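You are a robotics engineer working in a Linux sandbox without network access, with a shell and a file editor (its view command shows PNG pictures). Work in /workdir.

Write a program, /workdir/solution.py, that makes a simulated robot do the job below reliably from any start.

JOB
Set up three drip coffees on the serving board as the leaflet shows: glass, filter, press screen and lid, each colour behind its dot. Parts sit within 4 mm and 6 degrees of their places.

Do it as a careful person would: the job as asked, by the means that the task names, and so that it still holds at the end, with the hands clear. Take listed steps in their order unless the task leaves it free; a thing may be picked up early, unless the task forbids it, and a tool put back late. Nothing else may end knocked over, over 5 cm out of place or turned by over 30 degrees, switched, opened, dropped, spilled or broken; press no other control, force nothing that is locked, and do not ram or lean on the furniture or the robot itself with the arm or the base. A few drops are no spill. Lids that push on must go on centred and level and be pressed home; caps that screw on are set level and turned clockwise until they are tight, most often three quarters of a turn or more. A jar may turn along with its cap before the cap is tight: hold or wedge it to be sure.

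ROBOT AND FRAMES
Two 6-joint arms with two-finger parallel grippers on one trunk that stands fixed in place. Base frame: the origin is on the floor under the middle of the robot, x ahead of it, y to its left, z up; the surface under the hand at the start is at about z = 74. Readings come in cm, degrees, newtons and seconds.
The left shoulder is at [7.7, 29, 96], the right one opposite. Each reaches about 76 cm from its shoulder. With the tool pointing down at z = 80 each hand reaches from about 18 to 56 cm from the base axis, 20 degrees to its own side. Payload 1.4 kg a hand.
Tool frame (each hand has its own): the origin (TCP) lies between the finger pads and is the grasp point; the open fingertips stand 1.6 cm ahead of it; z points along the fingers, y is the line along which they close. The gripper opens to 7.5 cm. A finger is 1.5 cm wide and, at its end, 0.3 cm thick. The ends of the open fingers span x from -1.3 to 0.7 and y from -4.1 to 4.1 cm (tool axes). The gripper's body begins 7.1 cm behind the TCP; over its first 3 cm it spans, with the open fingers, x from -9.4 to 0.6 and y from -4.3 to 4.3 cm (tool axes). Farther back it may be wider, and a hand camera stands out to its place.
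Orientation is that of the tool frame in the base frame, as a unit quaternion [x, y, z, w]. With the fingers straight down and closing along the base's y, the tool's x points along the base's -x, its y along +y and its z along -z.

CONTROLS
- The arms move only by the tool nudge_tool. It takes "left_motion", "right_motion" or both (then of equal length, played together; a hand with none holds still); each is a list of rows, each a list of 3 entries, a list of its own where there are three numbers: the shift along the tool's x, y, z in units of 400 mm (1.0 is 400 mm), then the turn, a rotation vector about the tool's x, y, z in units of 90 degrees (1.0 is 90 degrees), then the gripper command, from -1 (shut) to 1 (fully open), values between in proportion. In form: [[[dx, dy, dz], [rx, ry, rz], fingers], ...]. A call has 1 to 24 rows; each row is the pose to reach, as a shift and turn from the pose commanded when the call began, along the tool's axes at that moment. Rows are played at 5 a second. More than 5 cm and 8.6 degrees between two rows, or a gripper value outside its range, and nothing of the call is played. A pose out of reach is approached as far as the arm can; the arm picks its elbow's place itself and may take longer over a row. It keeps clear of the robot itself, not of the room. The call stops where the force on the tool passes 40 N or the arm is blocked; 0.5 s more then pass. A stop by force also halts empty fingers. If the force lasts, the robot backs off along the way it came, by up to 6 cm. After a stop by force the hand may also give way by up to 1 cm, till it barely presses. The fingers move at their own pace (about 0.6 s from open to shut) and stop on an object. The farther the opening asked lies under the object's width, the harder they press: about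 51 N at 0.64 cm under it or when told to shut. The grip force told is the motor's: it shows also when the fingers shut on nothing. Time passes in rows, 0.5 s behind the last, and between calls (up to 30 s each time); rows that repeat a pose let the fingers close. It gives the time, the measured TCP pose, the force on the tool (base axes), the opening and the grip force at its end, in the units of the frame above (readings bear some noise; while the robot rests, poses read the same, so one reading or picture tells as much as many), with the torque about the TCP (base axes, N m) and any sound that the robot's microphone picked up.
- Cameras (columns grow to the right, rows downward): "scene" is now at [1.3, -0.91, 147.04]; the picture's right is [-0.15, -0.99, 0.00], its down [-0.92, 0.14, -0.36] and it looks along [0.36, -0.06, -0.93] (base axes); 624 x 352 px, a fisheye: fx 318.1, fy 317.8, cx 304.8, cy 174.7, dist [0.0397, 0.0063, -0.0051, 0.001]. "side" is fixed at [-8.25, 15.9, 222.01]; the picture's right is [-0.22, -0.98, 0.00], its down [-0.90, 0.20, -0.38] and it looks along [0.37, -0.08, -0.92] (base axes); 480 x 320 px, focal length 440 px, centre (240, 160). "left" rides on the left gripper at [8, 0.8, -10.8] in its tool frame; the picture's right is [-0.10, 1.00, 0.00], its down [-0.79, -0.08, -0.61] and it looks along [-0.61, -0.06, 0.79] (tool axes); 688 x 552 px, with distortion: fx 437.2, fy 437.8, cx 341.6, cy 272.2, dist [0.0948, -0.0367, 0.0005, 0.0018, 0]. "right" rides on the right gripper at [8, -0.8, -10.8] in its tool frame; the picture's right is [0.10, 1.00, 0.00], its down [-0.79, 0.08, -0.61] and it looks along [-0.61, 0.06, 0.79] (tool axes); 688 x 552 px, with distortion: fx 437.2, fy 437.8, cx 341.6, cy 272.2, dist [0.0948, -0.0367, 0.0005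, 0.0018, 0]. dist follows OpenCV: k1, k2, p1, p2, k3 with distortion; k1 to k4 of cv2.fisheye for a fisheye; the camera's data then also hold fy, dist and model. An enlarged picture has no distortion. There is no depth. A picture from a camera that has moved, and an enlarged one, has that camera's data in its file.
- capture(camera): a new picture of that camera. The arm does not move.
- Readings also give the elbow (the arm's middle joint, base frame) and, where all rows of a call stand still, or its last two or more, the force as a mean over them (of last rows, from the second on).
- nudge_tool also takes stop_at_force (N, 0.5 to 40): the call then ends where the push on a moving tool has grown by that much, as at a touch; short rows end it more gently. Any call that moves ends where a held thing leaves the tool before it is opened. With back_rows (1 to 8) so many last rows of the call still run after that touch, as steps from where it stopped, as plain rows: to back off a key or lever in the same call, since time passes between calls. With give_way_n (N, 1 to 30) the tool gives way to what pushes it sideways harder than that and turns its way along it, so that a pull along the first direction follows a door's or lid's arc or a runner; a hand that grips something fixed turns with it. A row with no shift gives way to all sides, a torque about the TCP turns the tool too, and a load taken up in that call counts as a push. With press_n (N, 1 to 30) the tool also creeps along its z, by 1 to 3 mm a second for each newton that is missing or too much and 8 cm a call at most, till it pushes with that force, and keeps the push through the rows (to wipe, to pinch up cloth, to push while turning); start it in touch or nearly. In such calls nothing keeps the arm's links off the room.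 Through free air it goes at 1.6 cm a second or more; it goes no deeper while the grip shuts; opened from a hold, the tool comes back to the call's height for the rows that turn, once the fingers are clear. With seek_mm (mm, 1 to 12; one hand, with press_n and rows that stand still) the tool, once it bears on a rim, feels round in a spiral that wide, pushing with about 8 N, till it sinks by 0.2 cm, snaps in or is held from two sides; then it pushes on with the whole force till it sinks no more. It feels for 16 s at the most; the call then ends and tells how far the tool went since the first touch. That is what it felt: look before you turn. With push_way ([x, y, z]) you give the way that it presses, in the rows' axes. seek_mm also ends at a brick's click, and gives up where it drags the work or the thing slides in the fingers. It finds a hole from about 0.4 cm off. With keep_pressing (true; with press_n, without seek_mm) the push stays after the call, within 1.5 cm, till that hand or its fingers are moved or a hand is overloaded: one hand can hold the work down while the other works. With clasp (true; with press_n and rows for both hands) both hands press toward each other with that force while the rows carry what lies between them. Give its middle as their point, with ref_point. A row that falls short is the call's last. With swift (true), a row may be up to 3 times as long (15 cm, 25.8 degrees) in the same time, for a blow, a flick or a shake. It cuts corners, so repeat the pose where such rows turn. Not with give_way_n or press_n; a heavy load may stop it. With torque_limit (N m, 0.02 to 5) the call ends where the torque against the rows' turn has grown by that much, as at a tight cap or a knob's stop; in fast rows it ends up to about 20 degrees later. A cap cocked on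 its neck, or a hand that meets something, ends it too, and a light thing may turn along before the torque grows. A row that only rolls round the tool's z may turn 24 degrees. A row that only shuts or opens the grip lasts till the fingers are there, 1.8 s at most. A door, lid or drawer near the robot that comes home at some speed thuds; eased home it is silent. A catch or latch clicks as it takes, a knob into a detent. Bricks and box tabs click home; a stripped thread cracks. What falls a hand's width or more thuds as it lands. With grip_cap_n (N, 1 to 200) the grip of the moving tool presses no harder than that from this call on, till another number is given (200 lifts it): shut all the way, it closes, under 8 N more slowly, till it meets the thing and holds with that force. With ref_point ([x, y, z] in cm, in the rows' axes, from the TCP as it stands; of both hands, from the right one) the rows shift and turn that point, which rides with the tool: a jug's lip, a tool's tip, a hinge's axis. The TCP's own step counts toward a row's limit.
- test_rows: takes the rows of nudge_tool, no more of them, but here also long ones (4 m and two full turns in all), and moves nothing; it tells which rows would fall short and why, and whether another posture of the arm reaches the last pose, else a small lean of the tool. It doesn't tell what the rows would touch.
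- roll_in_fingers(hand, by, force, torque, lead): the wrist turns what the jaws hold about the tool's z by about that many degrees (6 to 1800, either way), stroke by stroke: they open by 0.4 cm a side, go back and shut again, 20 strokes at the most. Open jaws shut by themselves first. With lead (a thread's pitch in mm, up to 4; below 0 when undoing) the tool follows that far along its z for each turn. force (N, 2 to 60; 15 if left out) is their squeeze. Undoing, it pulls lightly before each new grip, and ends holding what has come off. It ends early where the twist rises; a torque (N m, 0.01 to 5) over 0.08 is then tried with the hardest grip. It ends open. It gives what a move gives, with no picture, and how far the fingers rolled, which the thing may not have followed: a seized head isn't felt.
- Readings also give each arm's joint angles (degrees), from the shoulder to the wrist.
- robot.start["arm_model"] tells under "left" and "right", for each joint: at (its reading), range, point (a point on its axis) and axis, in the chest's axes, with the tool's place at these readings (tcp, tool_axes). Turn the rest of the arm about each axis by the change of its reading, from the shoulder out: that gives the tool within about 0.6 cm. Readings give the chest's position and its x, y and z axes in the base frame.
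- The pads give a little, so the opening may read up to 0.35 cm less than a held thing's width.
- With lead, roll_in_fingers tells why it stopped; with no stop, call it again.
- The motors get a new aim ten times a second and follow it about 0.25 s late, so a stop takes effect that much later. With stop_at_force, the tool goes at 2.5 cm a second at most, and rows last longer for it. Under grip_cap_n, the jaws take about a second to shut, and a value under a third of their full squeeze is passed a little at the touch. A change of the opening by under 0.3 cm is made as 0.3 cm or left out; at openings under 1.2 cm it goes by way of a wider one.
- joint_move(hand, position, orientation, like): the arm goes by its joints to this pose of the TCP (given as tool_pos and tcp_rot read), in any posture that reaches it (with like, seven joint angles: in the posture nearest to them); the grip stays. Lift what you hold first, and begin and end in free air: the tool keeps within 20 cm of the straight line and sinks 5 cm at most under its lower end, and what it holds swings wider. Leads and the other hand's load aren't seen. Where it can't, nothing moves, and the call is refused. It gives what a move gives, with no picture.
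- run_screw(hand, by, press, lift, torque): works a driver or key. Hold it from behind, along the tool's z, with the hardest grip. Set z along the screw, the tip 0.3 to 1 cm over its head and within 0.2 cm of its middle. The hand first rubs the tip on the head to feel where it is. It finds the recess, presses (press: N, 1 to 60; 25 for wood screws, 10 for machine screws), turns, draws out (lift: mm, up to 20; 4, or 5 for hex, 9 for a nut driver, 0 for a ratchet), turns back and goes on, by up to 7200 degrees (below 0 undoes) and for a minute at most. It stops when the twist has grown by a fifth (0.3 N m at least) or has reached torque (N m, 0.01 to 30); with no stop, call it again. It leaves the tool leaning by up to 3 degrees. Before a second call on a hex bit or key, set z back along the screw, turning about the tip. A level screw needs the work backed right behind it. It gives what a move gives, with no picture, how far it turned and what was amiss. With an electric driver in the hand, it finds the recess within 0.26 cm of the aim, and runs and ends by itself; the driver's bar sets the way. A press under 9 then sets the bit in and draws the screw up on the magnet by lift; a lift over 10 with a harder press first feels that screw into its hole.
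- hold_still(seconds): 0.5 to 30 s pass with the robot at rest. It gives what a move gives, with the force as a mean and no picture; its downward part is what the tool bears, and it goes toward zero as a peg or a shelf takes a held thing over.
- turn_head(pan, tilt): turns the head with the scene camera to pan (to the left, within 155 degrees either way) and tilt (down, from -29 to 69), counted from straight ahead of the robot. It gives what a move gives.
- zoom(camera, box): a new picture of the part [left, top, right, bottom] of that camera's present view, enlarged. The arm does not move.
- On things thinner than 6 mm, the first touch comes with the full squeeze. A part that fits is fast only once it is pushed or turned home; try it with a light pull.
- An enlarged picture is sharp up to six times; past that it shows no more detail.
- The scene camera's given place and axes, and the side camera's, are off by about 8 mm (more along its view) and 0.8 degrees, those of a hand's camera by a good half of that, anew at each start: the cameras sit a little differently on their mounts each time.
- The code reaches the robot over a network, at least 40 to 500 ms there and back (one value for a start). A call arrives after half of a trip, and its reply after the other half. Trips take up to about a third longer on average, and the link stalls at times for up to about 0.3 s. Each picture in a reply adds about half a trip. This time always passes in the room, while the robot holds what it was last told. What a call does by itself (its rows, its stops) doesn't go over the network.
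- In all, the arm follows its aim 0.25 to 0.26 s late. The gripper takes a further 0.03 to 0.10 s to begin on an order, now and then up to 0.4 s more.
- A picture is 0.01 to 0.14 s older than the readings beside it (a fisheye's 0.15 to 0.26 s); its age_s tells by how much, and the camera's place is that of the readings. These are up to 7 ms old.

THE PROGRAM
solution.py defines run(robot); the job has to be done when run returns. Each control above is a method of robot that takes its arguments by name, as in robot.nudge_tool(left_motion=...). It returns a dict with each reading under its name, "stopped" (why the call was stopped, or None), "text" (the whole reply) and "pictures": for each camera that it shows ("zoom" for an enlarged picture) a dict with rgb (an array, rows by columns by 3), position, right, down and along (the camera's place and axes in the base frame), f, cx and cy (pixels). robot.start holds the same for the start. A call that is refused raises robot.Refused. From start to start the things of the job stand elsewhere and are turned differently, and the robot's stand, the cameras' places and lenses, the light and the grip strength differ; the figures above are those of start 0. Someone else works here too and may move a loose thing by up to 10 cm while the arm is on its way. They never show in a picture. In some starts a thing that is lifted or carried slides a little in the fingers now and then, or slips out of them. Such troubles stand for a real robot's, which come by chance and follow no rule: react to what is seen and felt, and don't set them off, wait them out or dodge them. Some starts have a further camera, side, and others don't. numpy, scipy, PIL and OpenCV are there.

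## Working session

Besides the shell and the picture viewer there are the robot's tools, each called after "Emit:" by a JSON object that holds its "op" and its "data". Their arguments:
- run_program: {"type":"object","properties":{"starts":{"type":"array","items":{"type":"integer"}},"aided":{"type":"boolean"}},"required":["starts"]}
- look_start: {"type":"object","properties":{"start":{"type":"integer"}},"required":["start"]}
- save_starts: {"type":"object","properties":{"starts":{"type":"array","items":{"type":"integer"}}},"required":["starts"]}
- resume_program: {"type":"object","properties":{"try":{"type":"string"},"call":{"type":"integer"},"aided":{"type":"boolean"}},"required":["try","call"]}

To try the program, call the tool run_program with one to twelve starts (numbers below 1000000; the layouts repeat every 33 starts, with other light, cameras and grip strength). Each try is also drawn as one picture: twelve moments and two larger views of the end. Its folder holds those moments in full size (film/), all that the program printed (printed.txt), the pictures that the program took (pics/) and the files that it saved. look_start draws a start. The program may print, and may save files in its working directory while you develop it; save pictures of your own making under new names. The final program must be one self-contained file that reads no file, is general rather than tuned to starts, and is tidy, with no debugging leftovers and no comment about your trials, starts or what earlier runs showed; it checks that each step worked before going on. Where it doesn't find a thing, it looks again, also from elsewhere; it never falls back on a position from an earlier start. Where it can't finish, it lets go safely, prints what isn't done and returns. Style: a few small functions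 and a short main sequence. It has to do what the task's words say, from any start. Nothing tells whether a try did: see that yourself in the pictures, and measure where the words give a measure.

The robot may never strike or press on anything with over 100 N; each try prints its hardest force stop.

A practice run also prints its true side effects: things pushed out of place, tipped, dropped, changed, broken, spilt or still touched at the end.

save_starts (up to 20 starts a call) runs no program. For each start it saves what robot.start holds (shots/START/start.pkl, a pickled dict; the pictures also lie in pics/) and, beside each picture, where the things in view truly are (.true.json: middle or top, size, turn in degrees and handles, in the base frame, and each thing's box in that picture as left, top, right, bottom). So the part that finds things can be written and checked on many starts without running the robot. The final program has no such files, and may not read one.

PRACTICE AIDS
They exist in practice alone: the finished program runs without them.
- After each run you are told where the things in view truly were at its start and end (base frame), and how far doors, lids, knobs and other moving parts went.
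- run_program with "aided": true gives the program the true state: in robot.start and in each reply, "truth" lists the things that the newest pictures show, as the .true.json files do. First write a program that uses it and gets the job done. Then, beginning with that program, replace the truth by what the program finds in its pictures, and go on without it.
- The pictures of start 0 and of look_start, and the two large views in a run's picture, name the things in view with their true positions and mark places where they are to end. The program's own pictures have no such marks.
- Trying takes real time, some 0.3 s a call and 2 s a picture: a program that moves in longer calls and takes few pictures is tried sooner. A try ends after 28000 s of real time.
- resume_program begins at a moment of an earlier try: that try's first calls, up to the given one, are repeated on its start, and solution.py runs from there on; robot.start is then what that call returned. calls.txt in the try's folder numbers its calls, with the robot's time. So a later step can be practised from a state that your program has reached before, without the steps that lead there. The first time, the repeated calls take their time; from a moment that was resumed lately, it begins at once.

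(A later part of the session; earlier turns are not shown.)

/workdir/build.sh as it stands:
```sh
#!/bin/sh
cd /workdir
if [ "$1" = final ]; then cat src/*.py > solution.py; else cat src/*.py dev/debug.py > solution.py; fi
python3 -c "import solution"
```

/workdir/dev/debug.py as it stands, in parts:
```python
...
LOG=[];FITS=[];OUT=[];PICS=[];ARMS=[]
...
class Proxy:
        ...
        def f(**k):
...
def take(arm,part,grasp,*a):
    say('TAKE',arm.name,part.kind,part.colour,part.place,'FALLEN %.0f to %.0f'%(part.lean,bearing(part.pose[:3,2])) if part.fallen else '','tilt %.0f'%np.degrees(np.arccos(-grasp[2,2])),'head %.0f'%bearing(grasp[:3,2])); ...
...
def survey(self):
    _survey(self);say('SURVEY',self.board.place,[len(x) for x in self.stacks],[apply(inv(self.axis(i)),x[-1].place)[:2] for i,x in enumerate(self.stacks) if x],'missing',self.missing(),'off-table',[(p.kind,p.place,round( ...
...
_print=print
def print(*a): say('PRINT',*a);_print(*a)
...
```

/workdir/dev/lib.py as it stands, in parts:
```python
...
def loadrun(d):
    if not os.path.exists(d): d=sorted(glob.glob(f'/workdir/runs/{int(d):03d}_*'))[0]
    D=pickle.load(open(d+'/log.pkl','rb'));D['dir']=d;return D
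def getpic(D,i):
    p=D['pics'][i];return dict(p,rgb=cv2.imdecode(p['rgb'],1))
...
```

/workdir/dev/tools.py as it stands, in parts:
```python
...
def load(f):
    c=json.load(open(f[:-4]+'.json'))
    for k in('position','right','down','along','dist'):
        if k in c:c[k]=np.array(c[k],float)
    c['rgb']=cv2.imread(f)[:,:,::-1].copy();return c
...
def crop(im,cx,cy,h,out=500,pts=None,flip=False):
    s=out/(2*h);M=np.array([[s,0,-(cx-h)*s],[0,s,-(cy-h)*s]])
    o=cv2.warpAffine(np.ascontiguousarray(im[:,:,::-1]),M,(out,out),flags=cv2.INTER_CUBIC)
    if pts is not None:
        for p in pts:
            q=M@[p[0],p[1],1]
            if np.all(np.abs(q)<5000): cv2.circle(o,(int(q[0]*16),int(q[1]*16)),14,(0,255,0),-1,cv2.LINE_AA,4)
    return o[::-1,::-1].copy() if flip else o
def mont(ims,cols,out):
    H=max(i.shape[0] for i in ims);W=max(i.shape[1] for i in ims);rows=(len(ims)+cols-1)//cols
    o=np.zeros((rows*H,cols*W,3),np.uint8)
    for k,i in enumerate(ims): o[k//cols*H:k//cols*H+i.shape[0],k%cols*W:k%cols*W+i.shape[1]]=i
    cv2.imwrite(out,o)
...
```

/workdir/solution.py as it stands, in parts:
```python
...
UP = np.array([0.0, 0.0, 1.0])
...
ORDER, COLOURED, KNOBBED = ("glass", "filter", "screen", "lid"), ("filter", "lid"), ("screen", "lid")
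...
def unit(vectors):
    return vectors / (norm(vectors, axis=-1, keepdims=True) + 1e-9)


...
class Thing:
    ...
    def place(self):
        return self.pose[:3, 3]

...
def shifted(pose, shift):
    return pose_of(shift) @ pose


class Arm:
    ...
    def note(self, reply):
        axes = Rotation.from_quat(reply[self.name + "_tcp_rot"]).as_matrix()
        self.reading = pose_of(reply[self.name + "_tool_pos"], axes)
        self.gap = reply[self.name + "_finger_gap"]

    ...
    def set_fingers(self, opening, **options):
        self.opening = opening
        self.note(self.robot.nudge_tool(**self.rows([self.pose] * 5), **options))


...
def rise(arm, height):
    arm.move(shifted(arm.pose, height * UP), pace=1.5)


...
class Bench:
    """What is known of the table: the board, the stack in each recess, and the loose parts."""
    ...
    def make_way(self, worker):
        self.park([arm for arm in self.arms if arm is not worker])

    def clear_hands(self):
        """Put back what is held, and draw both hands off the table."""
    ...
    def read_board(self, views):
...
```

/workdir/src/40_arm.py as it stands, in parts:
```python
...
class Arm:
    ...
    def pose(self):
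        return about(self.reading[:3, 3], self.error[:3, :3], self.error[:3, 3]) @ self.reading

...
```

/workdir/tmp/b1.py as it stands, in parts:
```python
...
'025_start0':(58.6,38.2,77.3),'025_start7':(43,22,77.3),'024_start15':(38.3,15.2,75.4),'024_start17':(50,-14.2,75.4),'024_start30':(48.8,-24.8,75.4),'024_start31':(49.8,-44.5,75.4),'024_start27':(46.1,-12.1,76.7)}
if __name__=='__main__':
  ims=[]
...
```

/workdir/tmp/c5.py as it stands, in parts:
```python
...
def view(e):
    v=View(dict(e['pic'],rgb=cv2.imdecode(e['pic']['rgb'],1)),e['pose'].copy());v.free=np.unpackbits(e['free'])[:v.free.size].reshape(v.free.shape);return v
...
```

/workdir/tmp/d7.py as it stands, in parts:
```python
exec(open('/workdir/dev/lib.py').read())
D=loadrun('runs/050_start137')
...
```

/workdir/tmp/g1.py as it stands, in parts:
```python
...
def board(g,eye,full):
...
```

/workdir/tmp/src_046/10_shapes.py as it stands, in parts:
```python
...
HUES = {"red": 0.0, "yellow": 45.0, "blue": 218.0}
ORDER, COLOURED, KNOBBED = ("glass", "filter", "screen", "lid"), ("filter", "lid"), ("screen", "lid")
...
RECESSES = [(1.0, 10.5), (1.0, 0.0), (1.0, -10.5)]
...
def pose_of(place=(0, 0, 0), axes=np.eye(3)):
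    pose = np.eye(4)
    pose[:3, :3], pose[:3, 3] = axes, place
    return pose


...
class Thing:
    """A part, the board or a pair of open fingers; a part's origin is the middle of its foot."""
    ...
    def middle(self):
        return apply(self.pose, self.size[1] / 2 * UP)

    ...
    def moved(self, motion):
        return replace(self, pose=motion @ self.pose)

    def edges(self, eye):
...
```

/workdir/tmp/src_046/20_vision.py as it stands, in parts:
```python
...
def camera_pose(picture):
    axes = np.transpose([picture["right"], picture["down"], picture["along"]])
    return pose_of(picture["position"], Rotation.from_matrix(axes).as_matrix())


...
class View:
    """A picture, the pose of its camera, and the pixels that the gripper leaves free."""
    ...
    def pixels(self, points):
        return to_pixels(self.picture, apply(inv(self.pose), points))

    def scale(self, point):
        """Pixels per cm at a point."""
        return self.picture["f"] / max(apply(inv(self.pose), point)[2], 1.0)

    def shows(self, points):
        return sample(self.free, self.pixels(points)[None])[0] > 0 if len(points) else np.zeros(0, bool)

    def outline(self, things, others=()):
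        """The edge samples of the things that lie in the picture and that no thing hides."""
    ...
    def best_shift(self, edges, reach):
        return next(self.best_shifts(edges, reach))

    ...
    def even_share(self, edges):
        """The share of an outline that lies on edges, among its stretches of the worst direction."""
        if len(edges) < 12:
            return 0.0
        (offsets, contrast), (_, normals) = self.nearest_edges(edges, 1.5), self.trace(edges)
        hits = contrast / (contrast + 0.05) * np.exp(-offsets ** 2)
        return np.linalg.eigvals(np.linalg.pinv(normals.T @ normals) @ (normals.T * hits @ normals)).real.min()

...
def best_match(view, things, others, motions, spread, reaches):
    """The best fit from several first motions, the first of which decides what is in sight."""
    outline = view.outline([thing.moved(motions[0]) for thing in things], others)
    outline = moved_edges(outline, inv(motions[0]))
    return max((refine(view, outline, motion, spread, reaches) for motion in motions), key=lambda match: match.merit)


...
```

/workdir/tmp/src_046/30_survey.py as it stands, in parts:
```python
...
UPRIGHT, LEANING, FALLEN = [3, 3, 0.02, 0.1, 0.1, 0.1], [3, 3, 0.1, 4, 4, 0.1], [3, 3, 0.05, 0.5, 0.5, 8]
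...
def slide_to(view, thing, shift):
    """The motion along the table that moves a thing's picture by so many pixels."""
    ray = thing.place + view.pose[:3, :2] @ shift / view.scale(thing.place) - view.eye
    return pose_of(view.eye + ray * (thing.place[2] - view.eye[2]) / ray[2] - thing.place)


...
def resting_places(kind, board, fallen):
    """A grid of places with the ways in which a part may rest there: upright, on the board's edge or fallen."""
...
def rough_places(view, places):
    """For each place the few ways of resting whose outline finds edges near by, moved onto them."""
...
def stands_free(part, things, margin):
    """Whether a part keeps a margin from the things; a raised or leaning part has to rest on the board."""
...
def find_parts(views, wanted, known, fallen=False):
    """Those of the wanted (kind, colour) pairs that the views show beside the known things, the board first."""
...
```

View /workdir/tmp/m.png

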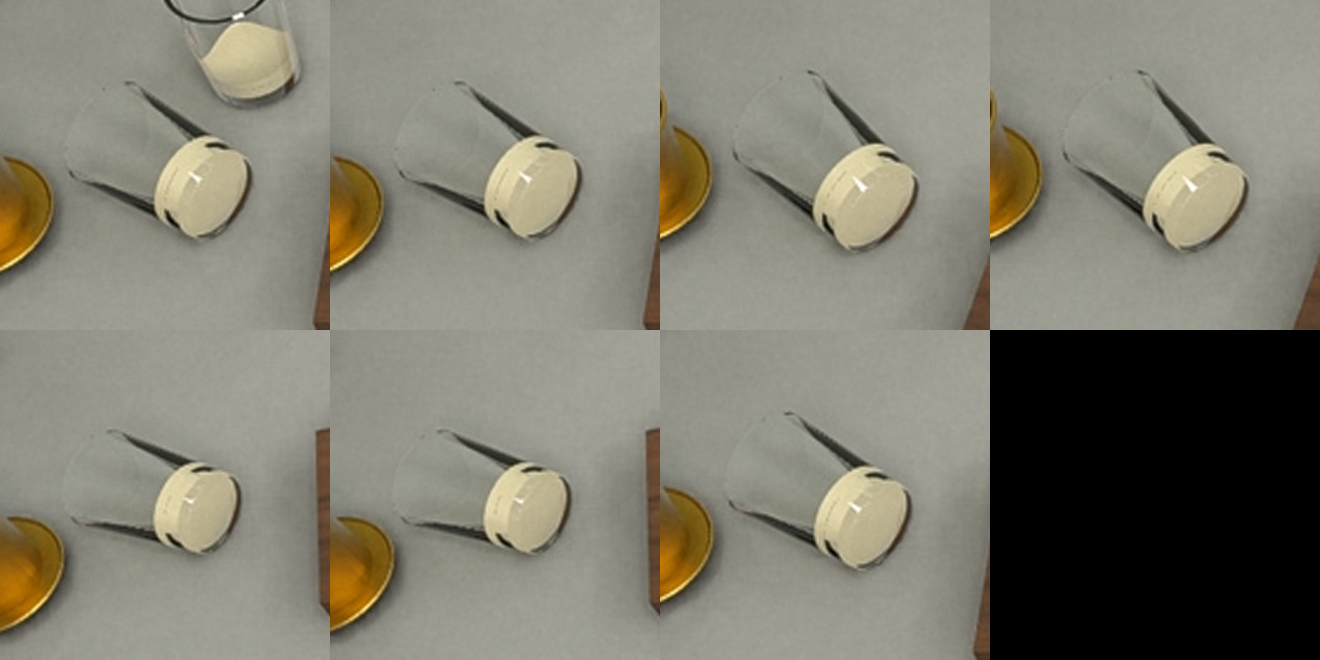

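```bash
cd /workdir; cat dev/drop2.py; echo ------; cat dev/stop.py; echo -----; grep -lE "TAKE.*glass.*FALLEN|'glass', array.*, (8[0-9]|9[0-9])\)" runs/*/out.txt; grep -hE "TAKE.*FALLEN" runs/0[3-5]*/out.txt | cut -c1-90 | wc -l; ls runs | cut -c1-3 | uniq -c | tail -22 | tr '\n' ' '; sed -n 1,30p dev/tools.py
```

```text
# ---- practice: let go of glasses or filters on the way, then stop
_put2=put;DROPS=[];RNG=None;KIND=None
class Enough(Exception): pass
def put(arm,seat,release,base,things):
    global RNG,KIND
    if RNG is None:
        RNG=np.random.default_rng(int(abs(arm.robot.start['left_tool_pos'][0])*1000)+DROP_SEED);KIND=('glass','filter')[int(RNG.integers(2))]
    if arm.held.kind==KIND:
        hover=GRIPS[arm.held.kind].dip+3.5
        poses=steps_along([arm.pose,*route(arm,shifted(carrying_pose(arm,release,seat,hover),2*backward(release)),things)],4,7)
        k=min(int(RNG.integers(2,7)),len(poses)-2);rows=arm.rows(poses[:k+1]);R=rows[arm.name+'_motion']
        for r in R[k-1:]: r[2]=1.0
        arm.note(arm.robot.nudge_tool(**rows));DROPS.append(k);say('PRINT DROP',arm.held.kind,k,arm.pose[:3,3]);_print('DROP',arm.held.kind,k,(arm.pose@arm.held.pose)[:3,3])
        arm.held=None;arm.opening=7.5
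        raise Setback('dropped on purpose')
    return _put2(arm,seat,release,base,things)
_work=Bench.work
def work(self):
    if len(DROPS)>=3 or len(DROPS) and any(k==KIND for k,c in self.missing()): raise Enough()
    _work(self)
Bench.work=work
DROP_SEED=1
------

# ---- practice: end once a righted part has been placed
class Enough(BaseException): pass
RIGHTED=[];_sd2=set_down;_take2=take
def set_down(arm,place,*a):
    p=_sd2(arm,place,*a);RIGHTED.append(p);return p
def take(arm,part,*a):
    if not part.fallen and any(norm((part.place-p.place)[:2])<7 and p.kind==part.kind for p in RIGHTED): _print('STANDS at',part.place);raise Enough()
    return _take2(arm,part,*a)
_run2=_run
def _run(P):
    try: _run2(P)
    except Enough: pass
LEAST_SHARE['board']=0.3
-----
runs/026_start3/out.txt
runs/027_start9/out.txt
runs/039_start2/out.txt
runs/040_start4/out.txt
runs/041_start6/out.txt
runs/042_start10/out.txt
runs/043_start11/out.txt
runs/050_start137/out.txt
16
      1 029       1 030       1 031       1 032       1 033       1 034       1 035       1 036       1 037       1 038       1 039       1 040       1 041       1 042       1 043       1 044      12 045      12 046      12 047       1 048       1 049      12 050 import numpy as np,cv2,json,pickle,glob,os
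from scipy.spatial.transform import Rotation as Rot
np.set_printoptions(precision=2,suppress=True,linewidth=170)
def load(f):
    c=json.load(open(f[:-4]+'.json'))
    for k in('position','right','down','along','dist'):
        if k in c:c[k]=np.array(c[k],float)
    c['rgb']=cv2.imread(f)[:,:,::-1].copy();return c
def axes(c):
    R=np.array([c['right'],c['down'],c['along']]).T
    u,_,v=np.linalg.svd(R);return u@v
def projc(c,X):
    x,y=X[...,0]/X[...,2],X[...,1]/X[...,2]
    if c.get('model')=='fisheye':
        r=np.hypot(x,y)+1e-9;t=np.arctan(r);k=c['dist']
        f=t*(1+k[0]*t**2+k[1]*t**4+k[2]*t**6+k[3]*t**8)/r;x,y=x*f,y*f
    elif c.get('model')=='radial':
        k1,k2,p1,p2,k3=c['dist'];r2=x*x+y*y;f=1+k1*r2+k2*r2**2+k3*r2**3
        x,y=x*f+2*p1*x*y+p2*(r2+2*x*x),y*f+p1*(r2+2*y*y)+2*p2*x*y
    return np.stack([x*c['f']+c['cx'],y*c.get('fy',c['f'])+c['cy']],-1)
def proj(c,P): return projc(c,(np.asarray(P,float)-c['position'])@axes(c))
def circle(r,z,c=(0,0),n=90):
    a=np.linspace(0,2*np.pi,n,endpoint=False)
    return np.c_[c[0]+r*np.cos(a),c[1]+r*np.sin(a),np.full(n,z)]
def crop(im,cx,cy,h,out=500,pts=None,flip=False):
    s=out/(2*h);M=np.array([[s,0,-(cx-h)*s],[0,s,-(cy-h)*s]])
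    o=cv2.warpAffine(np.ascontiguousarray(im[:,:,::-1]),M,(out,out),flags=cv2.INTER_CUBIC)
    if pts is not None:
        for p in pts:
            q=M@[p[0],p[1],1]
```

```bash
cd /workdir; cat > dev/collect.py <<'E'

# ---- practice: drop every part on its way, then picture the table
def _run(P):
    rng=np.random.default_rng(int(abs(P.start['left_tool_pos'][0])*1000)+7)
    bench=Bench(P);bench.clear_hands();bench.survey()
    for kind in ORDER:
        for part in sorted([p for p in bench.loose if p.kind==kind],key=lambda p:p.place[0]):
            try:
                plans=bench.plans(part,part.pose)
                if not plans: continue
                plan=min(plans,key=lambda p:p.cost);arm=plan.arm;bench.make_way(arm)
                take(arm,part,plan.grasp,bench.things);bench.loose.remove(part)
                way=unit((bench.board.place+[rng.uniform(-22,4),rng.uniform(-8,8),0]-part.place)*(1,1,0))
                k=int(rng.integers(2,5));h=rng.uniform(2,6)+(4 if kind=='filter' else 0)
                poses=[shifted(arm.pose,way*2.6*max(i-1,0)+UP*h*min(i/3,1)) for i in range(1,k+4)]
                rows=arm.rows(poses)
                for r in rows[arm.name+'_motion'][k:]: r[2]=1.0
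                arm.note(P.nudge_tool(**rows));arm.held=None;arm.opening=7.5
                rise(arm,5)
            except (Setback,P.Refused) as e:
                _print(e)
                for arm in bench.arms: arm.held=None;arm.set_fingers(7.5)
    bench.clear_hands();S=[]
    for pan in (0,14):
        views=bench.head.views(pan,[(50,y,76) for y in (0,38,-38)],105)
        try: bench.read_board(views)
        except Setback: continue
        S.append(dict(pics=[v.picture['id'] for v in views],poses=[v.pose for v in views],board=bench.board.pose,truth=[e.get('truth') for e in LOG[-3:]]))
    pickle.dump(S,open('set.pkl','wb'))
E
cat src/*.py dev/debug.py dev/collect.py > solution.py; python3 -c "import solution"
```

```text
(no output)
```

Emit:
{"op": "run_program", "data": {"starts": [1,3,5,7,9,12,15,19,22,27], "aided": true}}

```text
start 1: the program ran to its end; ended at 255 s after 124 calls; force stops 0; side effects: none; picture: runs/051_start1/film.png
truly, at the start (base frame, cm): coffee glass middle [34.2, 16.7, 77.8], turned -77.0 degrees; coffee filter middle [31.5, 44.2, 76.9], turned -75.0 degrees; press screen middle [33.7, -7.5, 75.6], turned -137.0 degrees; filter lid middle [36.1, -37.3, 75.4], turned -92.0 degrees; coffee glass middle [49.6, 24.1, 77.8], turned -122.0 degrees; coffee filter middle [61.6, 35.5, 76.9], turned -80.0 degrees; press screen middle [44.0, -18.1, 75.6], turned -77.0 degrees; filter lid middle [47.2, -30.5, 75.4], turned -78.0 degrees; coffee glass middle [39.3, 30.6, 77.8], turned -90.0 degrees; coffee filter middle [47.5, 46.7, 76.9], turned -100.0 degrees; press screen middle [35.5, -29.1, 75.6], turned -79.0 degrees; filter lid middle [48.2, -40.2, 75.4], turned 30.0 degrees; serving board middle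 [48.7, 2.0, 75.1], turned -90.0 degrees; leaflet middle [74.0, -0.5, 87.3], turned -77.0 degrees
truly, at the end (base frame, cm): coffee glass middle [33.3, 11.8, 77.8], turned -77.0 degrees; coffee filter middle [32.5, 35.6, 76.9], turned -78.0 degrees; press screen middle [38.2, -7.2, 75.6], turned -138.0 degrees; filter lid middle [35.8, -34.5, 75.4], turned -93.0 degrees; coffee glass middle [50.0, 27.3, 76.6], turned 0.0 degrees; coffee filter middle [45.1, 45.0, 77.3], turned 100.0 degrees; press screen middle [43.5, -16.0, 76.5], turned -74.0 degrees; filter lid middle [42.1, -24.0, 75.4], turned -84.0 degrees; coffee glass middle [38.3, 29.3, 77.8], turned -90.0 degrees; coffee filter middle [52.1, 51.5, 76.9], turned -102.0 degrees; press screen middle [34.6, -24.1, 75.6], turned -78.0 degrees; filter lid middle [46.1, -32.9, 75.4], turned 31.0 degrees
the filter is not where it was
calls 124 pics 36 cpu 29

start 3: the program ran to its end; ended at 230 s after 129 calls; force stops 0; side effects: none; picture: runs/051_start3/film.png
truly, at the start (base frame, cm): coffee glass middle [35.2, 15.9, 77.8], turned -51.0 degrees; coffee filter middle [42.2, 44.5, 76.9], turned -83.0 degrees; press screen middle [33.1, -19.7, 75.6], turned -71.0 degrees; filter lid middle [43.1, -34.3, 75.4], turned -115.0 degrees; coffee glass middle [53.1, 23.6, 77.8], turned -90.0 degrees; coffee filter middle [55.3, 34.4, 76.9], turned -36.0 degrees; press screen middle [60.6, -22.2, 75.6], turned -109.0 degrees; filter lid middle [54.2, -33.2, 75.4], turned -100.0 degrees; coffee glass middle [40.4, 34.3, 77.8], turned 21.0 degrees; coffee filter middle [55.4, 47.2, 76.9], turned -68.0 degrees; press screen middle [46.5, -26.1, 75.6], turned -78.0 degrees; filter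 lid middle [50.0, -45.1, 75.4], turned -129.0 degrees; serving board middle [48.7, 2.0, 75.1], turned -90.0 degrees; leaflet middle [78.0, 14.7, 87.3], turned -108.0 degrees
truly, at the end (base frame, cm): coffee glass middle [32.9, 8.4, 77.8], turned -52.0 degrees; coffee filter middle [42.2, 28.8, 78.4], turned -114.0 degrees; press screen middle [32.4, -16.7, 75.6], turned -72.0 degrees; filter lid middle [42.0, -31.9, 75.4], turned -114.0 degrees; coffee glass middle [51.4, 22.2, 77.8], turned -90.0 degrees; coffee filter middle [57.8, 32.0, 76.9], turned 30.0 degrees; press screen middle [57.1, -18.4, 75.6], turned -108.0 degrees; filter lid middle [50.2, -29.2, 75.4], turned -101.0 degrees; coffee glass middle [45.8, 34.4, 77.8], turned 22.0 degrees; coffee filter middle [52.6, 40.4, 76.9], turned -107.0 degrees; press screen middle [42.5, -20.1, 75.6], turned -77.0 degrees; filter lid middle [48.3, -38.0, 75.4], turned -132.0 degrees
the glass is not where it was
calls 129 pics 36 cpu 28

start 5: the program ran to its end; ended at 212 s after 123 calls; force stops 0; side effects: none; picture: runs/051_start5/film.png
truly, at the start (base frame, cm): coffee glass middle [40.2, 15.8, 77.8], turned -125.0 degrees; coffee filter middle [38.9, 50.8, 76.9], turned -64.0 degrees; press screen middle [49.0, -13.7, 75.6], turned 84.0 degrees; filter lid middle [51.3, -40.5, 75.4], turned -99.0 degrees; coffee glass middle [65.0, 28.8, 77.8], turned -84.0 degrees; coffee filter middle [55.0, 41.4, 76.9], turned -101.0 degrees; press screen middle [65.1, -17.6, 75.6], turned -91.0 degrees; filter lid middle [67.8, -27.8, 75.4], turned -93.0 degrees; coffee glass middle [53.6, 31.1, 77.8], turned -100.0 degrees; coffee filter middle [72.6, 48.5, 76.9], turned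 -27.0 degrees; press screen middle [40.3, -24.0, 75.6], turned -89.0 degrees; filter lid middle [50.8, -28.6, 75.4], turned 10.0 degrees
truly, at the end (base frame, cm): coffee glass middle [37.2, 8.0, 77.8], turned -126.0 degrees; coffee filter middle [41.0, 57.4, 76.9], turned -66.0 degrees; press screen middle [47.5, -11.4, 75.6], turned 84.0 degrees; filter lid middle [51.2, -34.8, 75.4], turned -100.0 degrees; coffee glass middle [56.7, 30.4, 76.6], turned -86.0 degrees; coffee filter middle [55.3, 36.9, 78.2], turned -90.0 degrees; press screen middle [63.4, -14.5, 75.6], turned -91.0 degrees; filter lid middle [64.7, -22.7, 75.4], turned -94.0 degrees; coffee glass middle [51.5, 25.9, 77.8], turned -102.0 degrees; coffee filter middle [60.8, 40.2, 78.2], turned -66.0 degrees; press screen middle [41.0, -16.0, 75.6], turned -89.0 degrees; filter lid middle [49.8, -21.8, 75.4], turned 13.0 degrees
the filter is not where it was
calls 123 pics 36 cpu 29

start 7: the program ran to its end; ended at 244 s after 128 calls; force stops 0; side effects: none; picture: runs/051_start7/film.png
truly, at the start (base frame, cm): coffee glass middle [40.0, 25.2, 77.8], turned -179.0 degrees; coffee filter middle [46.2, 33.9, 76.9], turned -86.0 degrees; press screen middle [38.9, -19.0, 75.6], turned 177.0 degrees; filter lid middle [32.1, -32.5, 75.4], turned -78.0 degrees; coffee glass middle [53.7, 23.6, 77.8], turned -93.0 degrees; coffee filter middle [64.9, 34.2, 76.9], turned -83.0 degrees; press screen middle [61.2, -21.3, 75.6], turned -123.0 degrees; filter lid middle [51.4, -29.9, 75.4], turned -92.0 degrees; coffee glass middle [34.6, 37.4, 77.8], turned 79.0 degrees; coffee filter middle [59.6, 48.8, 76.9], turned -113.0 degrees; press screen middle [53.5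, -18.5, 75.6], turned -88.0 degrees; filter lid middle [49.0, -42.1, 75.4], turned -150.0 degrees; serving board middle [48.7, 2.0, 75.1], turned -90.0 degrees
truly, at the end (base frame, cm): coffee glass middle [36.4, 17.7, 77.8], turned -179.0 degrees; coffee filter middle [52.7, 26.3, 76.9], turned -98.0 degrees; press screen middle [38.7, -14.1, 75.4], turned 17.0 degrees; filter lid middle [31.8, -24.9, 75.4], turned -78.0 degrees; coffee glass middle [60.8, 23.4, 76.6], turned 178.0 degrees; coffee filter middle [53.8, 33.5, 77.3], turned 167.0 degrees; press screen middle [60.1, -18.3, 75.6], turned -123.0 degrees; filter lid middle [45.8, -25.1, 75.4], turned -91.0 degrees; coffee glass middle [34.3, 34.9, 77.8], turned 79.0 degrees; coffee filter middle [53.9, 45.0, 76.9], turned -106.0 degrees; press screen middle [52.6, -16.3, 76.5], turned -88.0 degrees; filter lid middle [47.9, -39.8, 75.4], turned -150.0 degrees
calls 128 pics 37 cpu 28

start 9: the program ran to its end; ended at 216 s after 131 calls; force stops 0; side effects: none; picture: runs/051_start9/film.png
truly, at the start (base frame, cm): coffee glass middle [35.2, 14.5, 77.8], turned -115.0 degrees; coffee filter middle [39.7, 34.6, 76.9], turned -91.0 degrees; press screen middle [47.1, -32.3, 75.6], turned -92.0 degrees; filter lid middle [35.7, -47.7, 75.4], turned -103.0 degrees; coffee glass middle [62.0, 13.3, 77.8], turned -94.0 degrees; coffee filter middle [46.3, 22.2, 76.9], turned -91.0 degrees; press screen middle [54.6, -29.8, 75.6], turned -71.0 degrees; filter lid middle [43.9, -41.8, 75.4], turned -87.0 degrees; coffee glass middle [52.5, 13.2, 77.8], turned -101.0 degrees; coffee filter middle [51.1, 40.6, 76.9], turned -116.0 degrees; press screen middle [34.7,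 -36.5, 75.6], turned -56.0 degrees; filter lid middle [48.7, -56.5, 75.4], turned 48.0 degrees; serving board middle [48.7, -8.0, 75.1], turned -90.0 degrees
truly, at the end (base frame, cm): coffee glass middle [37.3, 12.4, 77.8], turned -115.0 degrees; coffee filter middle [44.5, 30.2, 76.9], turned -91.0 degrees; press screen middle [46.6, -29.5, 75.6], turned -92.0 degrees; filter lid middle [36.4, -45.9, 75.4], turned -106.0 degrees; coffee glass middle [60.8, 12.7, 77.8], turned -88.0 degrees; coffee filter middle [45.2, 16.0, 76.9], turned -92.0 degrees; press screen middle [52.3, -28.4, 75.6], turned -72.0 degrees; filter lid middle [41.1, -33.7, 75.4], turned -93.0 degrees; coffee glass middle [48.5, 0.9, 78.7], turned -90.0 degrees; coffee filter middle [50.7, 41.5, 76.9], turned -102.0 degrees; press screen middle [32.5, -28.1, 75.6], turned -55.0 degrees; filter lid middle [44.5, -48.2, 75.4], turned 44.0 degrees
calls 131 pics 37 cpu 28

start 12: the program ran to its end; ended at 224 s after 129 calls; force stops 0; side effects: none; picture: runs/051_start12/film.png
truly, at the start (base frame, cm): coffee glass middle [35.0, 25.1, 77.8], turned -81.0 degrees; coffee filter middle [42.0, 44.7, 76.9], turned -71.0 degrees; press screen middle [45.4, -19.3, 75.6], turned 122.0 degrees; filter lid middle [35.9, -36.6, 75.4], turned -104.0 degrees; coffee glass middle [51.0, 23.3, 77.8], turned -79.0 degrees; coffee filter middle [61.6, 34.9, 76.9], turned -90.0 degrees; press screen middle [52.9, -19.5, 75.6], turned -88.0 degrees; filter lid middle [56.7, -29.7, 75.4], turned -63.0 degrees; coffee glass middle [45.6, 32.5, 77.8], turned -71.0 degrees; coffee filter middle [55.4, 49.4, 76.9], turned -66.0 degrees; press screen middle [41.0, -27.9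, 75.6], turned -59.0 degrees; filter lid middle [66.1, -31.8, 75.4], turned -62.0 degrees
truly, at the end (base frame, cm): coffee glass middle [30.1, 20.2, 76.6], turned -106.0 degrees; coffee filter middle [41.8, 41.9, 76.9], turned -71.0 degrees; press screen middle [45.8, -18.1, 75.4], turned -142.0 degrees; filter lid middle [37.4, -30.2, 75.4], turned -104.0 degrees; coffee glass middle [46.4, 26.7, 76.6], turned -166.0 degrees; coffee filter middle [52.7, 33.7, 77.3], turned -84.0 degrees; press screen middle [52.9, -15.8, 76.6], turned -90.0 degrees; filter lid middle [55.2, -22.4, 75.4], turned -64.0 degrees; coffee glass middle [33.9, 27.5, 76.6], turned -84.0 degrees; coffee filter middle [46.6, 48.1, 77.3], turned -87.0 degrees; press screen middle [40.1, -22.0, 75.6], turned -58.0 degrees; filter lid middle [64.4, -30.0, 75.4], turned -62.0 degrees
calls 129 pics 37 cpu 29

start 15: the program ran to its end; ended at 239 s after 129 calls; force stops 0; side effects: none; picture: runs/051_start15/film.png
truly, at the start (base frame, cm): coffee glass middle [33.0, 20.4, 77.8], turned 177.0 degrees; coffee filter middle [40.8, 55.2, 76.9], turned -103.0 degrees; press screen middle [40.1, -8.8, 75.6], turned -68.0 degrees; filter lid middle [41.0, -34.5, 75.4], turned -108.0 degrees; coffee glass middle [57.1, 34.0, 77.8], turned -22.0 degrees; coffee filter middle [54.9, 44.1, 76.9], turned -90.0 degrees; press screen middle [60.4, -7.7, 75.6], turned -85.0 degrees; filter lid middle [62.2, -19.8, 75.4], turned -91.0 degrees; coffee glass middle [44.3, 41.0, 77.8], turned -103.0 degrees; coffee filter middle [53.6, 55.6, 76.9], turned -112.0 degrees; press screen middle [46.8, -21.0, 75.6], turned -81.0 degrees; filter lid middle [54.3, -33.4,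 75.4], turned -28.0 degrees
truly, at the end (base frame, cm): coffee glass middle [29.0, 20.6, 76.6], turned -123.0 degrees; coffee filter middle [39.5, 48.8, 76.9], turned -103.0 degrees; press screen middle [42.9, -2.6, 77.8], turned -68.0 degrees; filter lid middle [40.4, -30.8, 75.4], turned -108.0 degrees; coffee glass middle [56.2, 32.5, 77.8], turned -18.0 degrees; coffee filter middle [48.5, 36.5, 76.9], turned -117.0 degrees; press screen middle [58.0, -6.4, 75.6], turned -84.0 degrees; filter lid middle [60.5, -15.1, 75.4], turned -91.0 degrees; coffee glass middle [42.3, 32.8, 77.8], turned -103.0 degrees; coffee filter middle [52.2, 51.2, 76.9], turned -117.0 degrees; press screen middle [44.2, -12.8, 75.6], turned -81.0 degrees; filter lid middle [53.4, -26.1, 75.4], turned -28.0 degrees
calls 129 pics 37 cpu 29

start 19: the program ran to its end; ended at 218 s after 126 calls; force stops 0; side effects: none; picture: runs/051_start19/film.png
truly, at the start (base frame, cm): coffee glass middle [34.0, 12.1, 77.8], turned 20.0 degrees; coffee filter middle [42.7, 42.4, 76.9], turned -66.0 degrees; press screen middle [36.3, -11.2, 75.6], turned -85.0 degrees; filter lid middle [35.2, -42.3, 75.4], turned -68.0 degrees; coffee glass middle [42.4, 24.1, 77.8], turned -83.0 degrees; coffee filter middle [63.5, 33.4, 76.9], turned -92.0 degrees; press screen middle [44.3, -19.3, 75.6], turned -112.0 degrees; filter lid middle [66.4, -28.3, 75.4], turned -63.0 degrees; coffee glass middle [35.9, 32.1, 77.8], turned -81.0 degrees; coffee filter middle [63.4, 46.6, 76.9], turned -114.0 degrees; press screen middle [43.1, -28.2, 75.6], turned -88.0 degrees; filter lid middle [44.9, -42.2, 75.4], turned -53.0 degrees; serving board middle [48.7, 2.0, 75.1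], turned -90.0 degrees
truly, at the end (base frame, cm): coffee glass middle [38.8, 5.2, 77.8], turned 20.0 degrees; coffee filter middle [46.4, 39.2, 76.9], turned -140.0 degrees; press screen middle [37.1, -5.8, 75.6], turned -85.0 degrees; filter lid middle [35.8, -33.1, 75.4], turned -68.0 degrees; coffee glass middle [41.2, 22.8, 77.8], turned -83.0 degrees; coffee filter middle [54.7, 28.9, 76.9], turned -91.0 degrees; press screen middle [38.4, -10.5, 75.4], turned -78.0 degrees; filter lid middle [62.7, -25.3, 75.4], turned -63.0 degrees; coffee glass middle [36.3, 29.6, 77.8], turned -82.0 degrees; coffee filter middle [53.4, 43.9, 77.3], turned -73.0 degrees; press screen middle [34.1, -27.9, 75.6], turned -108.0 degrees; filter lid middle [43.3, -38.7, 75.4], turned -52.0 degrees
the screen is not where it was
calls 126 pics 36 cpu 28

start 22: the program ran to its end; ended at 236 s after 125 calls; force stops 0; side effects: none; picture: runs/051_start22/film.png
truly, at the start (base frame, cm): coffee glass middle [36.2, 14.8, 77.8], turned -119.0 degrees; coffee filter middle [33.9, 35.9, 76.9], turned -99.0 degrees; press screen middle [34.3, -16.5, 75.6], turned 131.0 degrees; filter lid middle [41.5, -43.6, 75.4], turned -70.0 degrees; coffee glass middle [56.8, 23.5, 77.8], turned -64.0 degrees; coffee filter middle [57.9, 35.3, 76.9], turned -94.0 degrees; press screen middle [50.8, -21.8, 75.6], turned 108.0 degrees; filter lid middle [51.4, -30.0, 75.4], turned -74.0 degrees; coffee glass middle [46.8, 24.2, 77.8], turned -55.0 degrees; coffee filter middle [68.4, 39.6, 76.9], turned -80.0 degrees; press screen middle [43.2, -28.5, 75.6], turned -121.0 degrees; filter lid middle [58.5, -39.4, 75.4], turned -107.0 degrees; serving board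 middle [48.7, 2.0, 75.1], turned -90.0 degrees; leaflet middle [74.6, -11.3, 87.3], turned -87.0 degrees
truly, at the end (base frame, cm): coffee glass middle [37.2, 12.2, 77.8], turned -119.0 degrees; coffee filter middle [29.2, 30.8, 77.3], turned -106.0 degrees; press screen middle [38.3, -9.0, 75.6], turned 131.0 degrees; filter lid middle [40.8, -40.6, 75.4], turned -70.0 degrees; coffee glass middle [52.7, 20.4, 77.8], turned -64.0 degrees; coffee filter middle [53.8, 30.0, 76.9], turned -94.0 degrees; press screen middle [45.5, -16.2, 76.5], turned 114.0 degrees; filter lid middle [53.9, -22.1, 75.4], turned -72.0 degrees; coffee glass middle [34.1, 20.8, 76.6], turned -102.0 degrees; coffee filter middle [47.9, 51.5, 77.3], turned -38.0 degrees; press screen middle [40.9, -22.4, 75.6], turned -120.0 degrees; filter lid middle [53.9, -32.1, 75.4], turned -109.0 degrees
the lid is not where it was
calls 125 pics 36 cpu 28

start 27: the program ran to its end; ended at 234 s after 130 calls; force stops 0; side effects: none; picture: runs/051_start27/film.png
truly, at the start (base frame, cm): coffee glass middle [41.9, 15.0, 77.8], turned -83.0 degrees; coffee filter middle [39.7, 39.6, 76.9], turned -141.0 degrees; press screen middle [43.4, -23.2, 75.6], turned -173.0 degrees; filter lid middle [44.3, -43.1, 75.4], turned -92.0 degrees; coffee glass middle [62.1, 18.9, 77.8], turned -101.0 degrees; coffee filter middle [59.0, 29.3, 76.9], turned -79.0 degrees; press screen middle [55.8, -26.0, 75.6], turned -103.0 degrees; filter lid middle [56.7, -35.7, 75.4], turned -106.0 degrees; coffee glass middle [43.1, 26.9, 77.8], turned 149.0 degrees; coffee filter middle [54.9, 48.0, 76.9], turned 28.0 degrees; press screen middle [41.2, -34.9, 75.6], turned -57.0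 degrees; filter lid middle [70.2, -46.5, 75.4], turned -72.0 degrees; serving board middle [53.7, -3.0, 75.1], turned -90.0 degrees
truly, at the end (base frame, cm): coffee glass middle [42.3, 12.9, 77.8], turned -83.0 degrees; coffee filter middle [41.9, 31.8, 76.9], turned -141.0 degrees; press screen middle [41.8, -18.1, 75.6], turned -173.0 degrees; filter lid middle [44.2, -41.4, 75.4], turned -92.0 degrees; coffee glass middle [57.1, 15.6, 77.8], turned -100.0 degrees; coffee filter middle [53.6, 23.1, 76.9], turned -87.0 degrees; press screen middle [49.6, -24.0, 75.4], turned 107.0 degrees; filter lid middle [52.6, -29.9, 75.4], turned -113.0 degrees; coffee glass middle [42.1, 18.8, 77.8], turned 149.0 degrees; coffee filter middle [52.9, 40.8, 76.9], turned 28.0 degrees; press screen middle [45.6, -29.9, 75.6], turned -57.0 degrees; filter lid middle [67.1, -41.0, 75.4], turned -67.0 degrees
calls 130 pics 37 cpu 28
```

```bash
cd /workdir; ./build.sh; cat > tmp/f1.py <<'E'
exec(open('/workdir/dev/lib.py').read())
import time
from multiprocessing import Pool
ZUP=dict(glass=77.8,filter=76.9,screen=75.6,lid=75.4)
def tables(runs):
    out=[]
    for r in runs:
        for d in sorted(glob.glob(f'/workdir/runs/{r}_start*')):
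            if os.path.exists(d+'/set.pkl'):
                for k in range(len(pickle.load(open(d+'/set.pkl','rb')))): out.append((d,k))
    return out
def table(d,k):
    D=loadrun(d);S=pickle.load(open(d+'/set.pkl','rb'));s=S[k]
    views=[View(getpic(D,i),p) for i,p in zip(s['pics'],s['poses'])]
    T={}
    for ss in S:
      for tr in ss['truth']:
        for t in (tr or []): T[(t['name'].split()[-1],tuple(np.round(t['centre'],0)))]=t
    board=Thing('board',s['board'])
    tb=[t for (kk,_),t in T.items() if kk=='board']
    c=np.array(tb[0]['centre']) if tb else np.array([48.7 if board.place[0]<51.2 else 53.7,round((board.place[1]-2)/5)*5+2,0])
    off=(board.place-c)*(1,1,0)
    parts=[]
    for (kk,_),t in T.items():
        if kk in ZUP and not any(kk==a and norm(np.array(t['centre'])+off-b)<1.5 for a,b in parts): parts.append((kk,np.array(t['centre'])+off))
    return views,board,parts
def detect(views,board):
    wanted=[(k,c if k in COLOURED else '') for c in HUES for k in ORDER]
    up=find_parts(views,wanted,[board])
    for p in up: wanted.remove((p.kind,p.colour))
    return up+find_parts(views,wanted,[board]+up,fallen=True)
def one(a):
    views,board,parts=table(*a);t=time.time();found=detect(views,board);res=[];ims=[];used=[]
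    for kind,c in parts:
        m=[p for p in found if p.kind==kind and norm((p.middle-c)[:2])<2.0 and abs(p.middle[2]-c[2])<0.45];used+=m
        odd=abs(c[2]-ZUP[kind])>0.12
        if odd or not m or m[0].lean>5:
            v=min(views,key=lambda v:abs(v.pixels(c)/624-0.5).max())
            pts=v.pixels(v.outline(m[:1])[:,:3])[::2] if m and SHOW else np.zeros((0,2))
            im=crop(v.picture['rgb'],*v.pixels(c),5.5*v.scale(c),190,pts,False)
            tag=f"{a[0][-7:].split('t')[-1]}.{a[1]} {kind} {c[2]:.1f} "+(f"{m[0].lean:.0f}" if m else 'MISS');cv2.putText(im,tag,(2,12),0,0.42,(0,0,255),1)
            res.append((kind,bool(m),tag,c,im))
    return res,[(a[0][-8:],a[1],p.kind,p.middle,round(p.lean)) for p in found if p not in used],time.time()-t
SHOW=False
if __name__=='__main__':
    SHOW='show' in sys.argv
    with Pool(2) as P: R=P.map(one,tables([a for a in sys.argv[1:] if a.isdigit()]),1)
    A=[x for r,_,_ in R for x in r]
    for kind in ORDER: print(kind,sum(x[1] for x in A if x[0]==kind),'of',sum(1 for x in A if x[0]==kind),'missed:',[x[2].split()[0]+'@%.0f,%.0f,%.1f'%tuple(x[3]) for x in A if x[0]==kind and not x[1]])
    print('false',*[x for _,f,_ in R for x in f],sep='\n');print('time',np.mean([t for _,_,t in R]))
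    pickle.dump(A,open('/workdir/tmp/f1.pkl','wb'))
    mont([x[4] for kind in ORDER for x in A if x[0]==kind and x[2].split()[0].endswith('.0')],7,'/workdir/tmp/m.png')
E
OMP_NUM_THREADS=1 timeout 570 python3 tmp/f1.py 051
```

```text
glass 11 of 18 missed: ['12.1@47,27,76.6', '5.0@57,31,76.6', '5.1@56,31,76.6', '7.0@60,22,76.6', '7.1@60,22,76.6', '9.0@48,0,78.7', '9.1@49,0,78.7']
filter 14 of 20 missed: ['3.0@42,28,78.4', '3.1@42,28,78.4', '5.0@55,37,78.2', '5.0@61,41,78.2', '5.1@55,37,78.2', '5.1@61,41,78.2']
screen 18 of 18 missed: []
lid 0 of 0 missed: []
false
time 40.25657435655594
```

View /workdir/tmp/m.png

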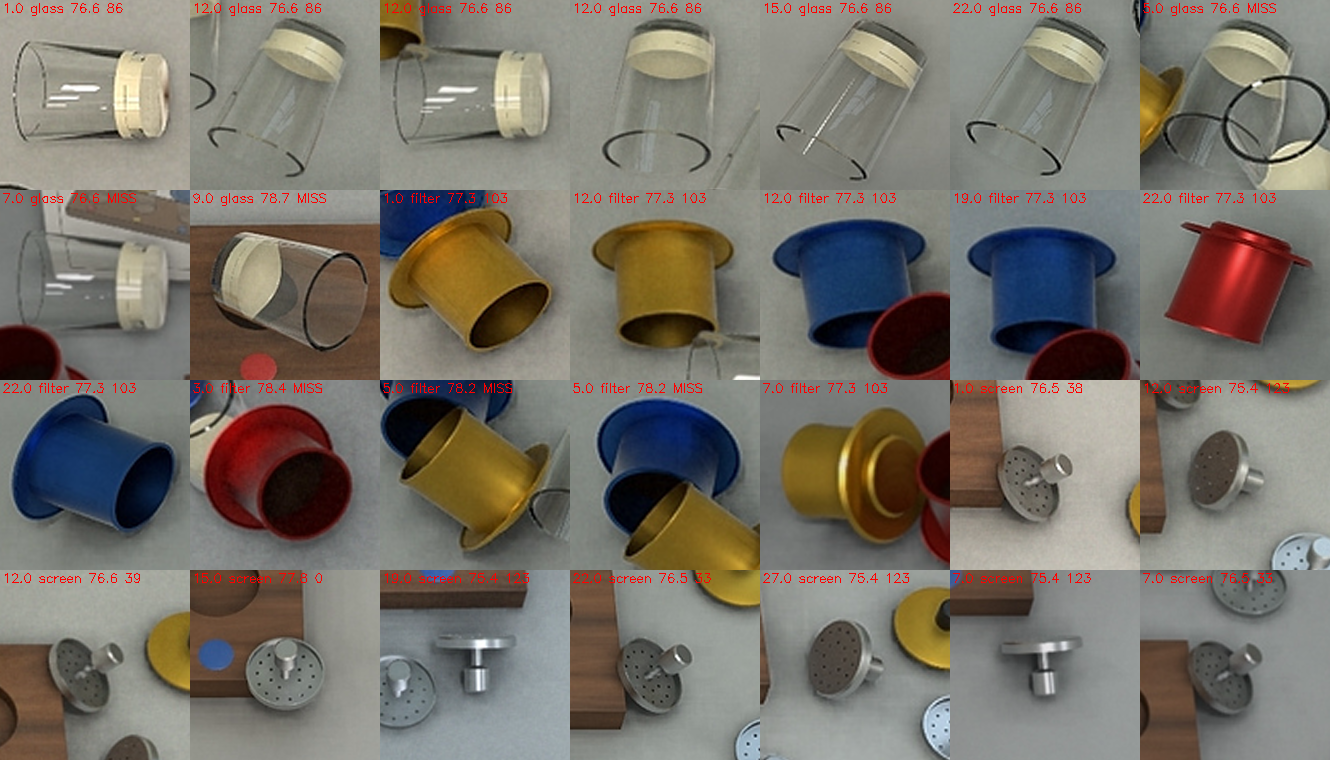

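```bash
cd /workdir; cat > tmp/f2.py <<'E'
import sys;sys.argv=sys.argv[:1];__name__='x'
exec(open('/workdir/tmp/f1.py').read())
def prep(a):
    if a[0]=='137':
        D=loadrun('runs/050_start137');f=D['fits'][a[1]];p0=getpic(D,f['pic']);mount=inv(camera_pose(p0))@f['pose']
        views=[View(p,camera_pose(p)@mount) for p in (getpic(D,f['pic']+k) for k in range(3))]
        board=Thing(*f['things'][0]).moved(f['match'][0]);parts=[('glass',np.array([56.9,31.6,76.6])+(board.place-[53.7,7,0])*(1,1,0))]
        extra=[Thing('glass',board.pose@pose_of((*RECESSES[k],1.2))) for k in ((2,) if a[1]==46 else (1,2))]
    else: views,board,parts=table(*a);extra=[]
    wanted=[(k,c if k in COLOURED else '') for c in HUES for k in ORDER]
    up=find_parts(views,wanted,[board]+extra)
    return dict(name=a[0].split('t')[-1]+'.%d'%a[1],views=[(v.picture,v.pose) for v in views],known=[(t.kind,t.pose,t.colour,t.fallen) for t in [board]+extra+up],truth=[c for k,c in parts if k=='glass' and abs(c[2]-77.8)>0.15])
with Pool(2) as P: R=P.map(prep,tables(['051'])+[('137',i) for i in (46,91,122,185)],1)
pickle.dump(R,open('/workdir/tmp/f2.pkl','wb'))
E
sed -i "s/^import sys;sys.argv=sys.argv\[:1\];__name__='x'/import sys/; s/^exec(open('\/workdir\/tmp\/f1.py').read())/exec(open('\/workdir\/tmp\/f1.py').read().split('SHOW=False')[0])/" tmp/f2.py
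OMP_NUM_THREADS=1 timeout 570 python3 tmp/f2.py
cat > tmp/f3.py <<'E'
exec(open('/workdir/dev/lib.py').read())
from multiprocessing import Pool
R=pickle.load(open('/workdir/tmp/f2.pkl','rb'))
if len(sys.argv)>1: exec(open(sys.argv[1]).read())
def cands(view,places,known):
    for part in rough_places(view,places):
        _,shift=view.best_shift(view.outline([part],known)[::2],1.2*view.scale(part.place))
        starts=[slide_to(view,part,shift+n) for n in((0,0),(0,3),(0,-3))]
        m=best_match(view,[part],known,starts,FALLEN,(3,2,1.5,1.5));part=part.moved(m.motion)
        if view.shows(part.edges(view.eye)[:,:3]).mean()>0.7 and stands_free(part,known,-1.2) and len(view.outline([part],known))>0.5*len(view.outline([part])):
            yield view.even_share(view.outline([part],known)),m.share,part,view
def one(r):
    views=[View(*v) for v in r['views']];known=[Thing(*t) for t in r['known']]
    places=resting_places('glass',known[0],True);spots=[w[0].middle for w in places]
    off=[abs(v.pixels(spots)/v.free.shape[::-1]-0.5).max(1) for v in views];C=[]
    for k,v in enumerate(views): C+=cands(v,compress(places,(np.argmin(off,0)==k)&(off[k]<0.5)),known)
    if 'milky' in globals(): C=[c for c in C if milky(c[3],c[2])]
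    C.sort(key=lambda c:-c[0]);out=[];ims=[]
    def im(c,tag):
        v=c[3];i=crop(v.picture['rgb'],*v.pixels(c[2].middle),5.5*v.scale(c[2].middle),220,v.pixels(v.outline([c[2]],known)[:,:3])[::2],False);cv2.putText(i,tag,(2,12),0,0.42,(0,0,255),1);return i
    for t in r['truth']:
        c=[c for c in C if norm((c[2].middle-t)[:2])<2.5][:1]
        out.append('T %.2f/%.2f d%.1f'%(c[0][0],c[0][1],norm((c[0][2].middle-t)[:2])) if c else 'T none')
        if c: ims.append(im(c[0],r['name']+' '+out[-1]))
    c=[c for c in C if all(norm((c[2].middle-t)[:2])>4.6 for t in r['truth'])][:1]
    out.append('F %.2f/%.2f'%c[0][:2]+str(c[0][2].middle.round()) if c else 'F none')
    return r['name']+' '+'; '.join(out),ims
with Pool(2) as P: O=P.map(one,R,1)
print(*[o[0] for o in O],sep='\n');mont([i for o in O for i in o[1]],6,'/workdir/tmp/m.png')
E
OMP_NUM_THREADS=1 timeout 280 python3 tmp/f3.py
```

```text
1.0 T 0.40/0.44 d0.2; F 0.32/0.33[46. 45. 77.]
1.1 T 0.40/0.46 d0.2; F 0.33/0.33[51. 13. 79.]
12.0 T 0.50/0.53 d0.1; T 0.37/0.41 d0.1; T 0.54/0.55 d0.1; F 0.33/0.33[63. 21. 77.]
12.1 T 0.51/0.52 d0.1; T 0.32/0.37 d0.1; T 0.55/0.56 d0.1; F 0.31/0.33[51. 13. 79.]
15.0 T 0.45/0.50 d0.2; F 0.31/0.33[51. 24. 79.]
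15.1 T 0.44/0.49 d0.2; F 0.35/0.35[47.  1. 79.]
19.0 F 0.34/0.38[52. 44. 77.]
19.1 F 0.31/0.36[52. 44. 77.]
22.0 T 0.54/0.57 d0.2; F 0.31/0.32[50. 13. 79.]
22.1 T 0.54/0.58 d0.2; F 0.32/0.33[50. 13. 79.]
27.0 F 0.29/0.32[56.  8. 79.]
27.1 F 0.29/0.31[ 56. -14.  79.]
3.0 F 0.33/0.37[64. -0. 77.]
3.1 F 0.32/0.33[50. 12. 79.]
5.0 T none; F 0.35/0.35[62. 41. 77.]
5.1 T none; F 0.32/0.32[62. 41. 77.]
7.0 T 0.27/0.33 d0.3; F 0.33/0.38[65. 23. 77.]
7.1 T 0.29/0.32 d1.6; F 0.33/0.40[64.  2. 77.]
9.0 T 0.31/0.33 d1.7; F 0.34/0.34[ 66. -24.  77.]
9.1 T 0.32/0.35 d1.6; F 0.33/0.34[ 66. -23.  77.]
137.46 T 0.34/0.47 d0.3; F 0.32/0.35[54. 18. 79.]
137.91 T 0.33/0.47 d0.3; F 0.31/0.35[54. 18. 79.]
137.122 T 0.32/0.46 d0.3; F 0.30/0.33[54. 18. 79.]
137.185 T 0.34/0.35 d0.3; F 0.31/0.36[54. 18. 79.]
```

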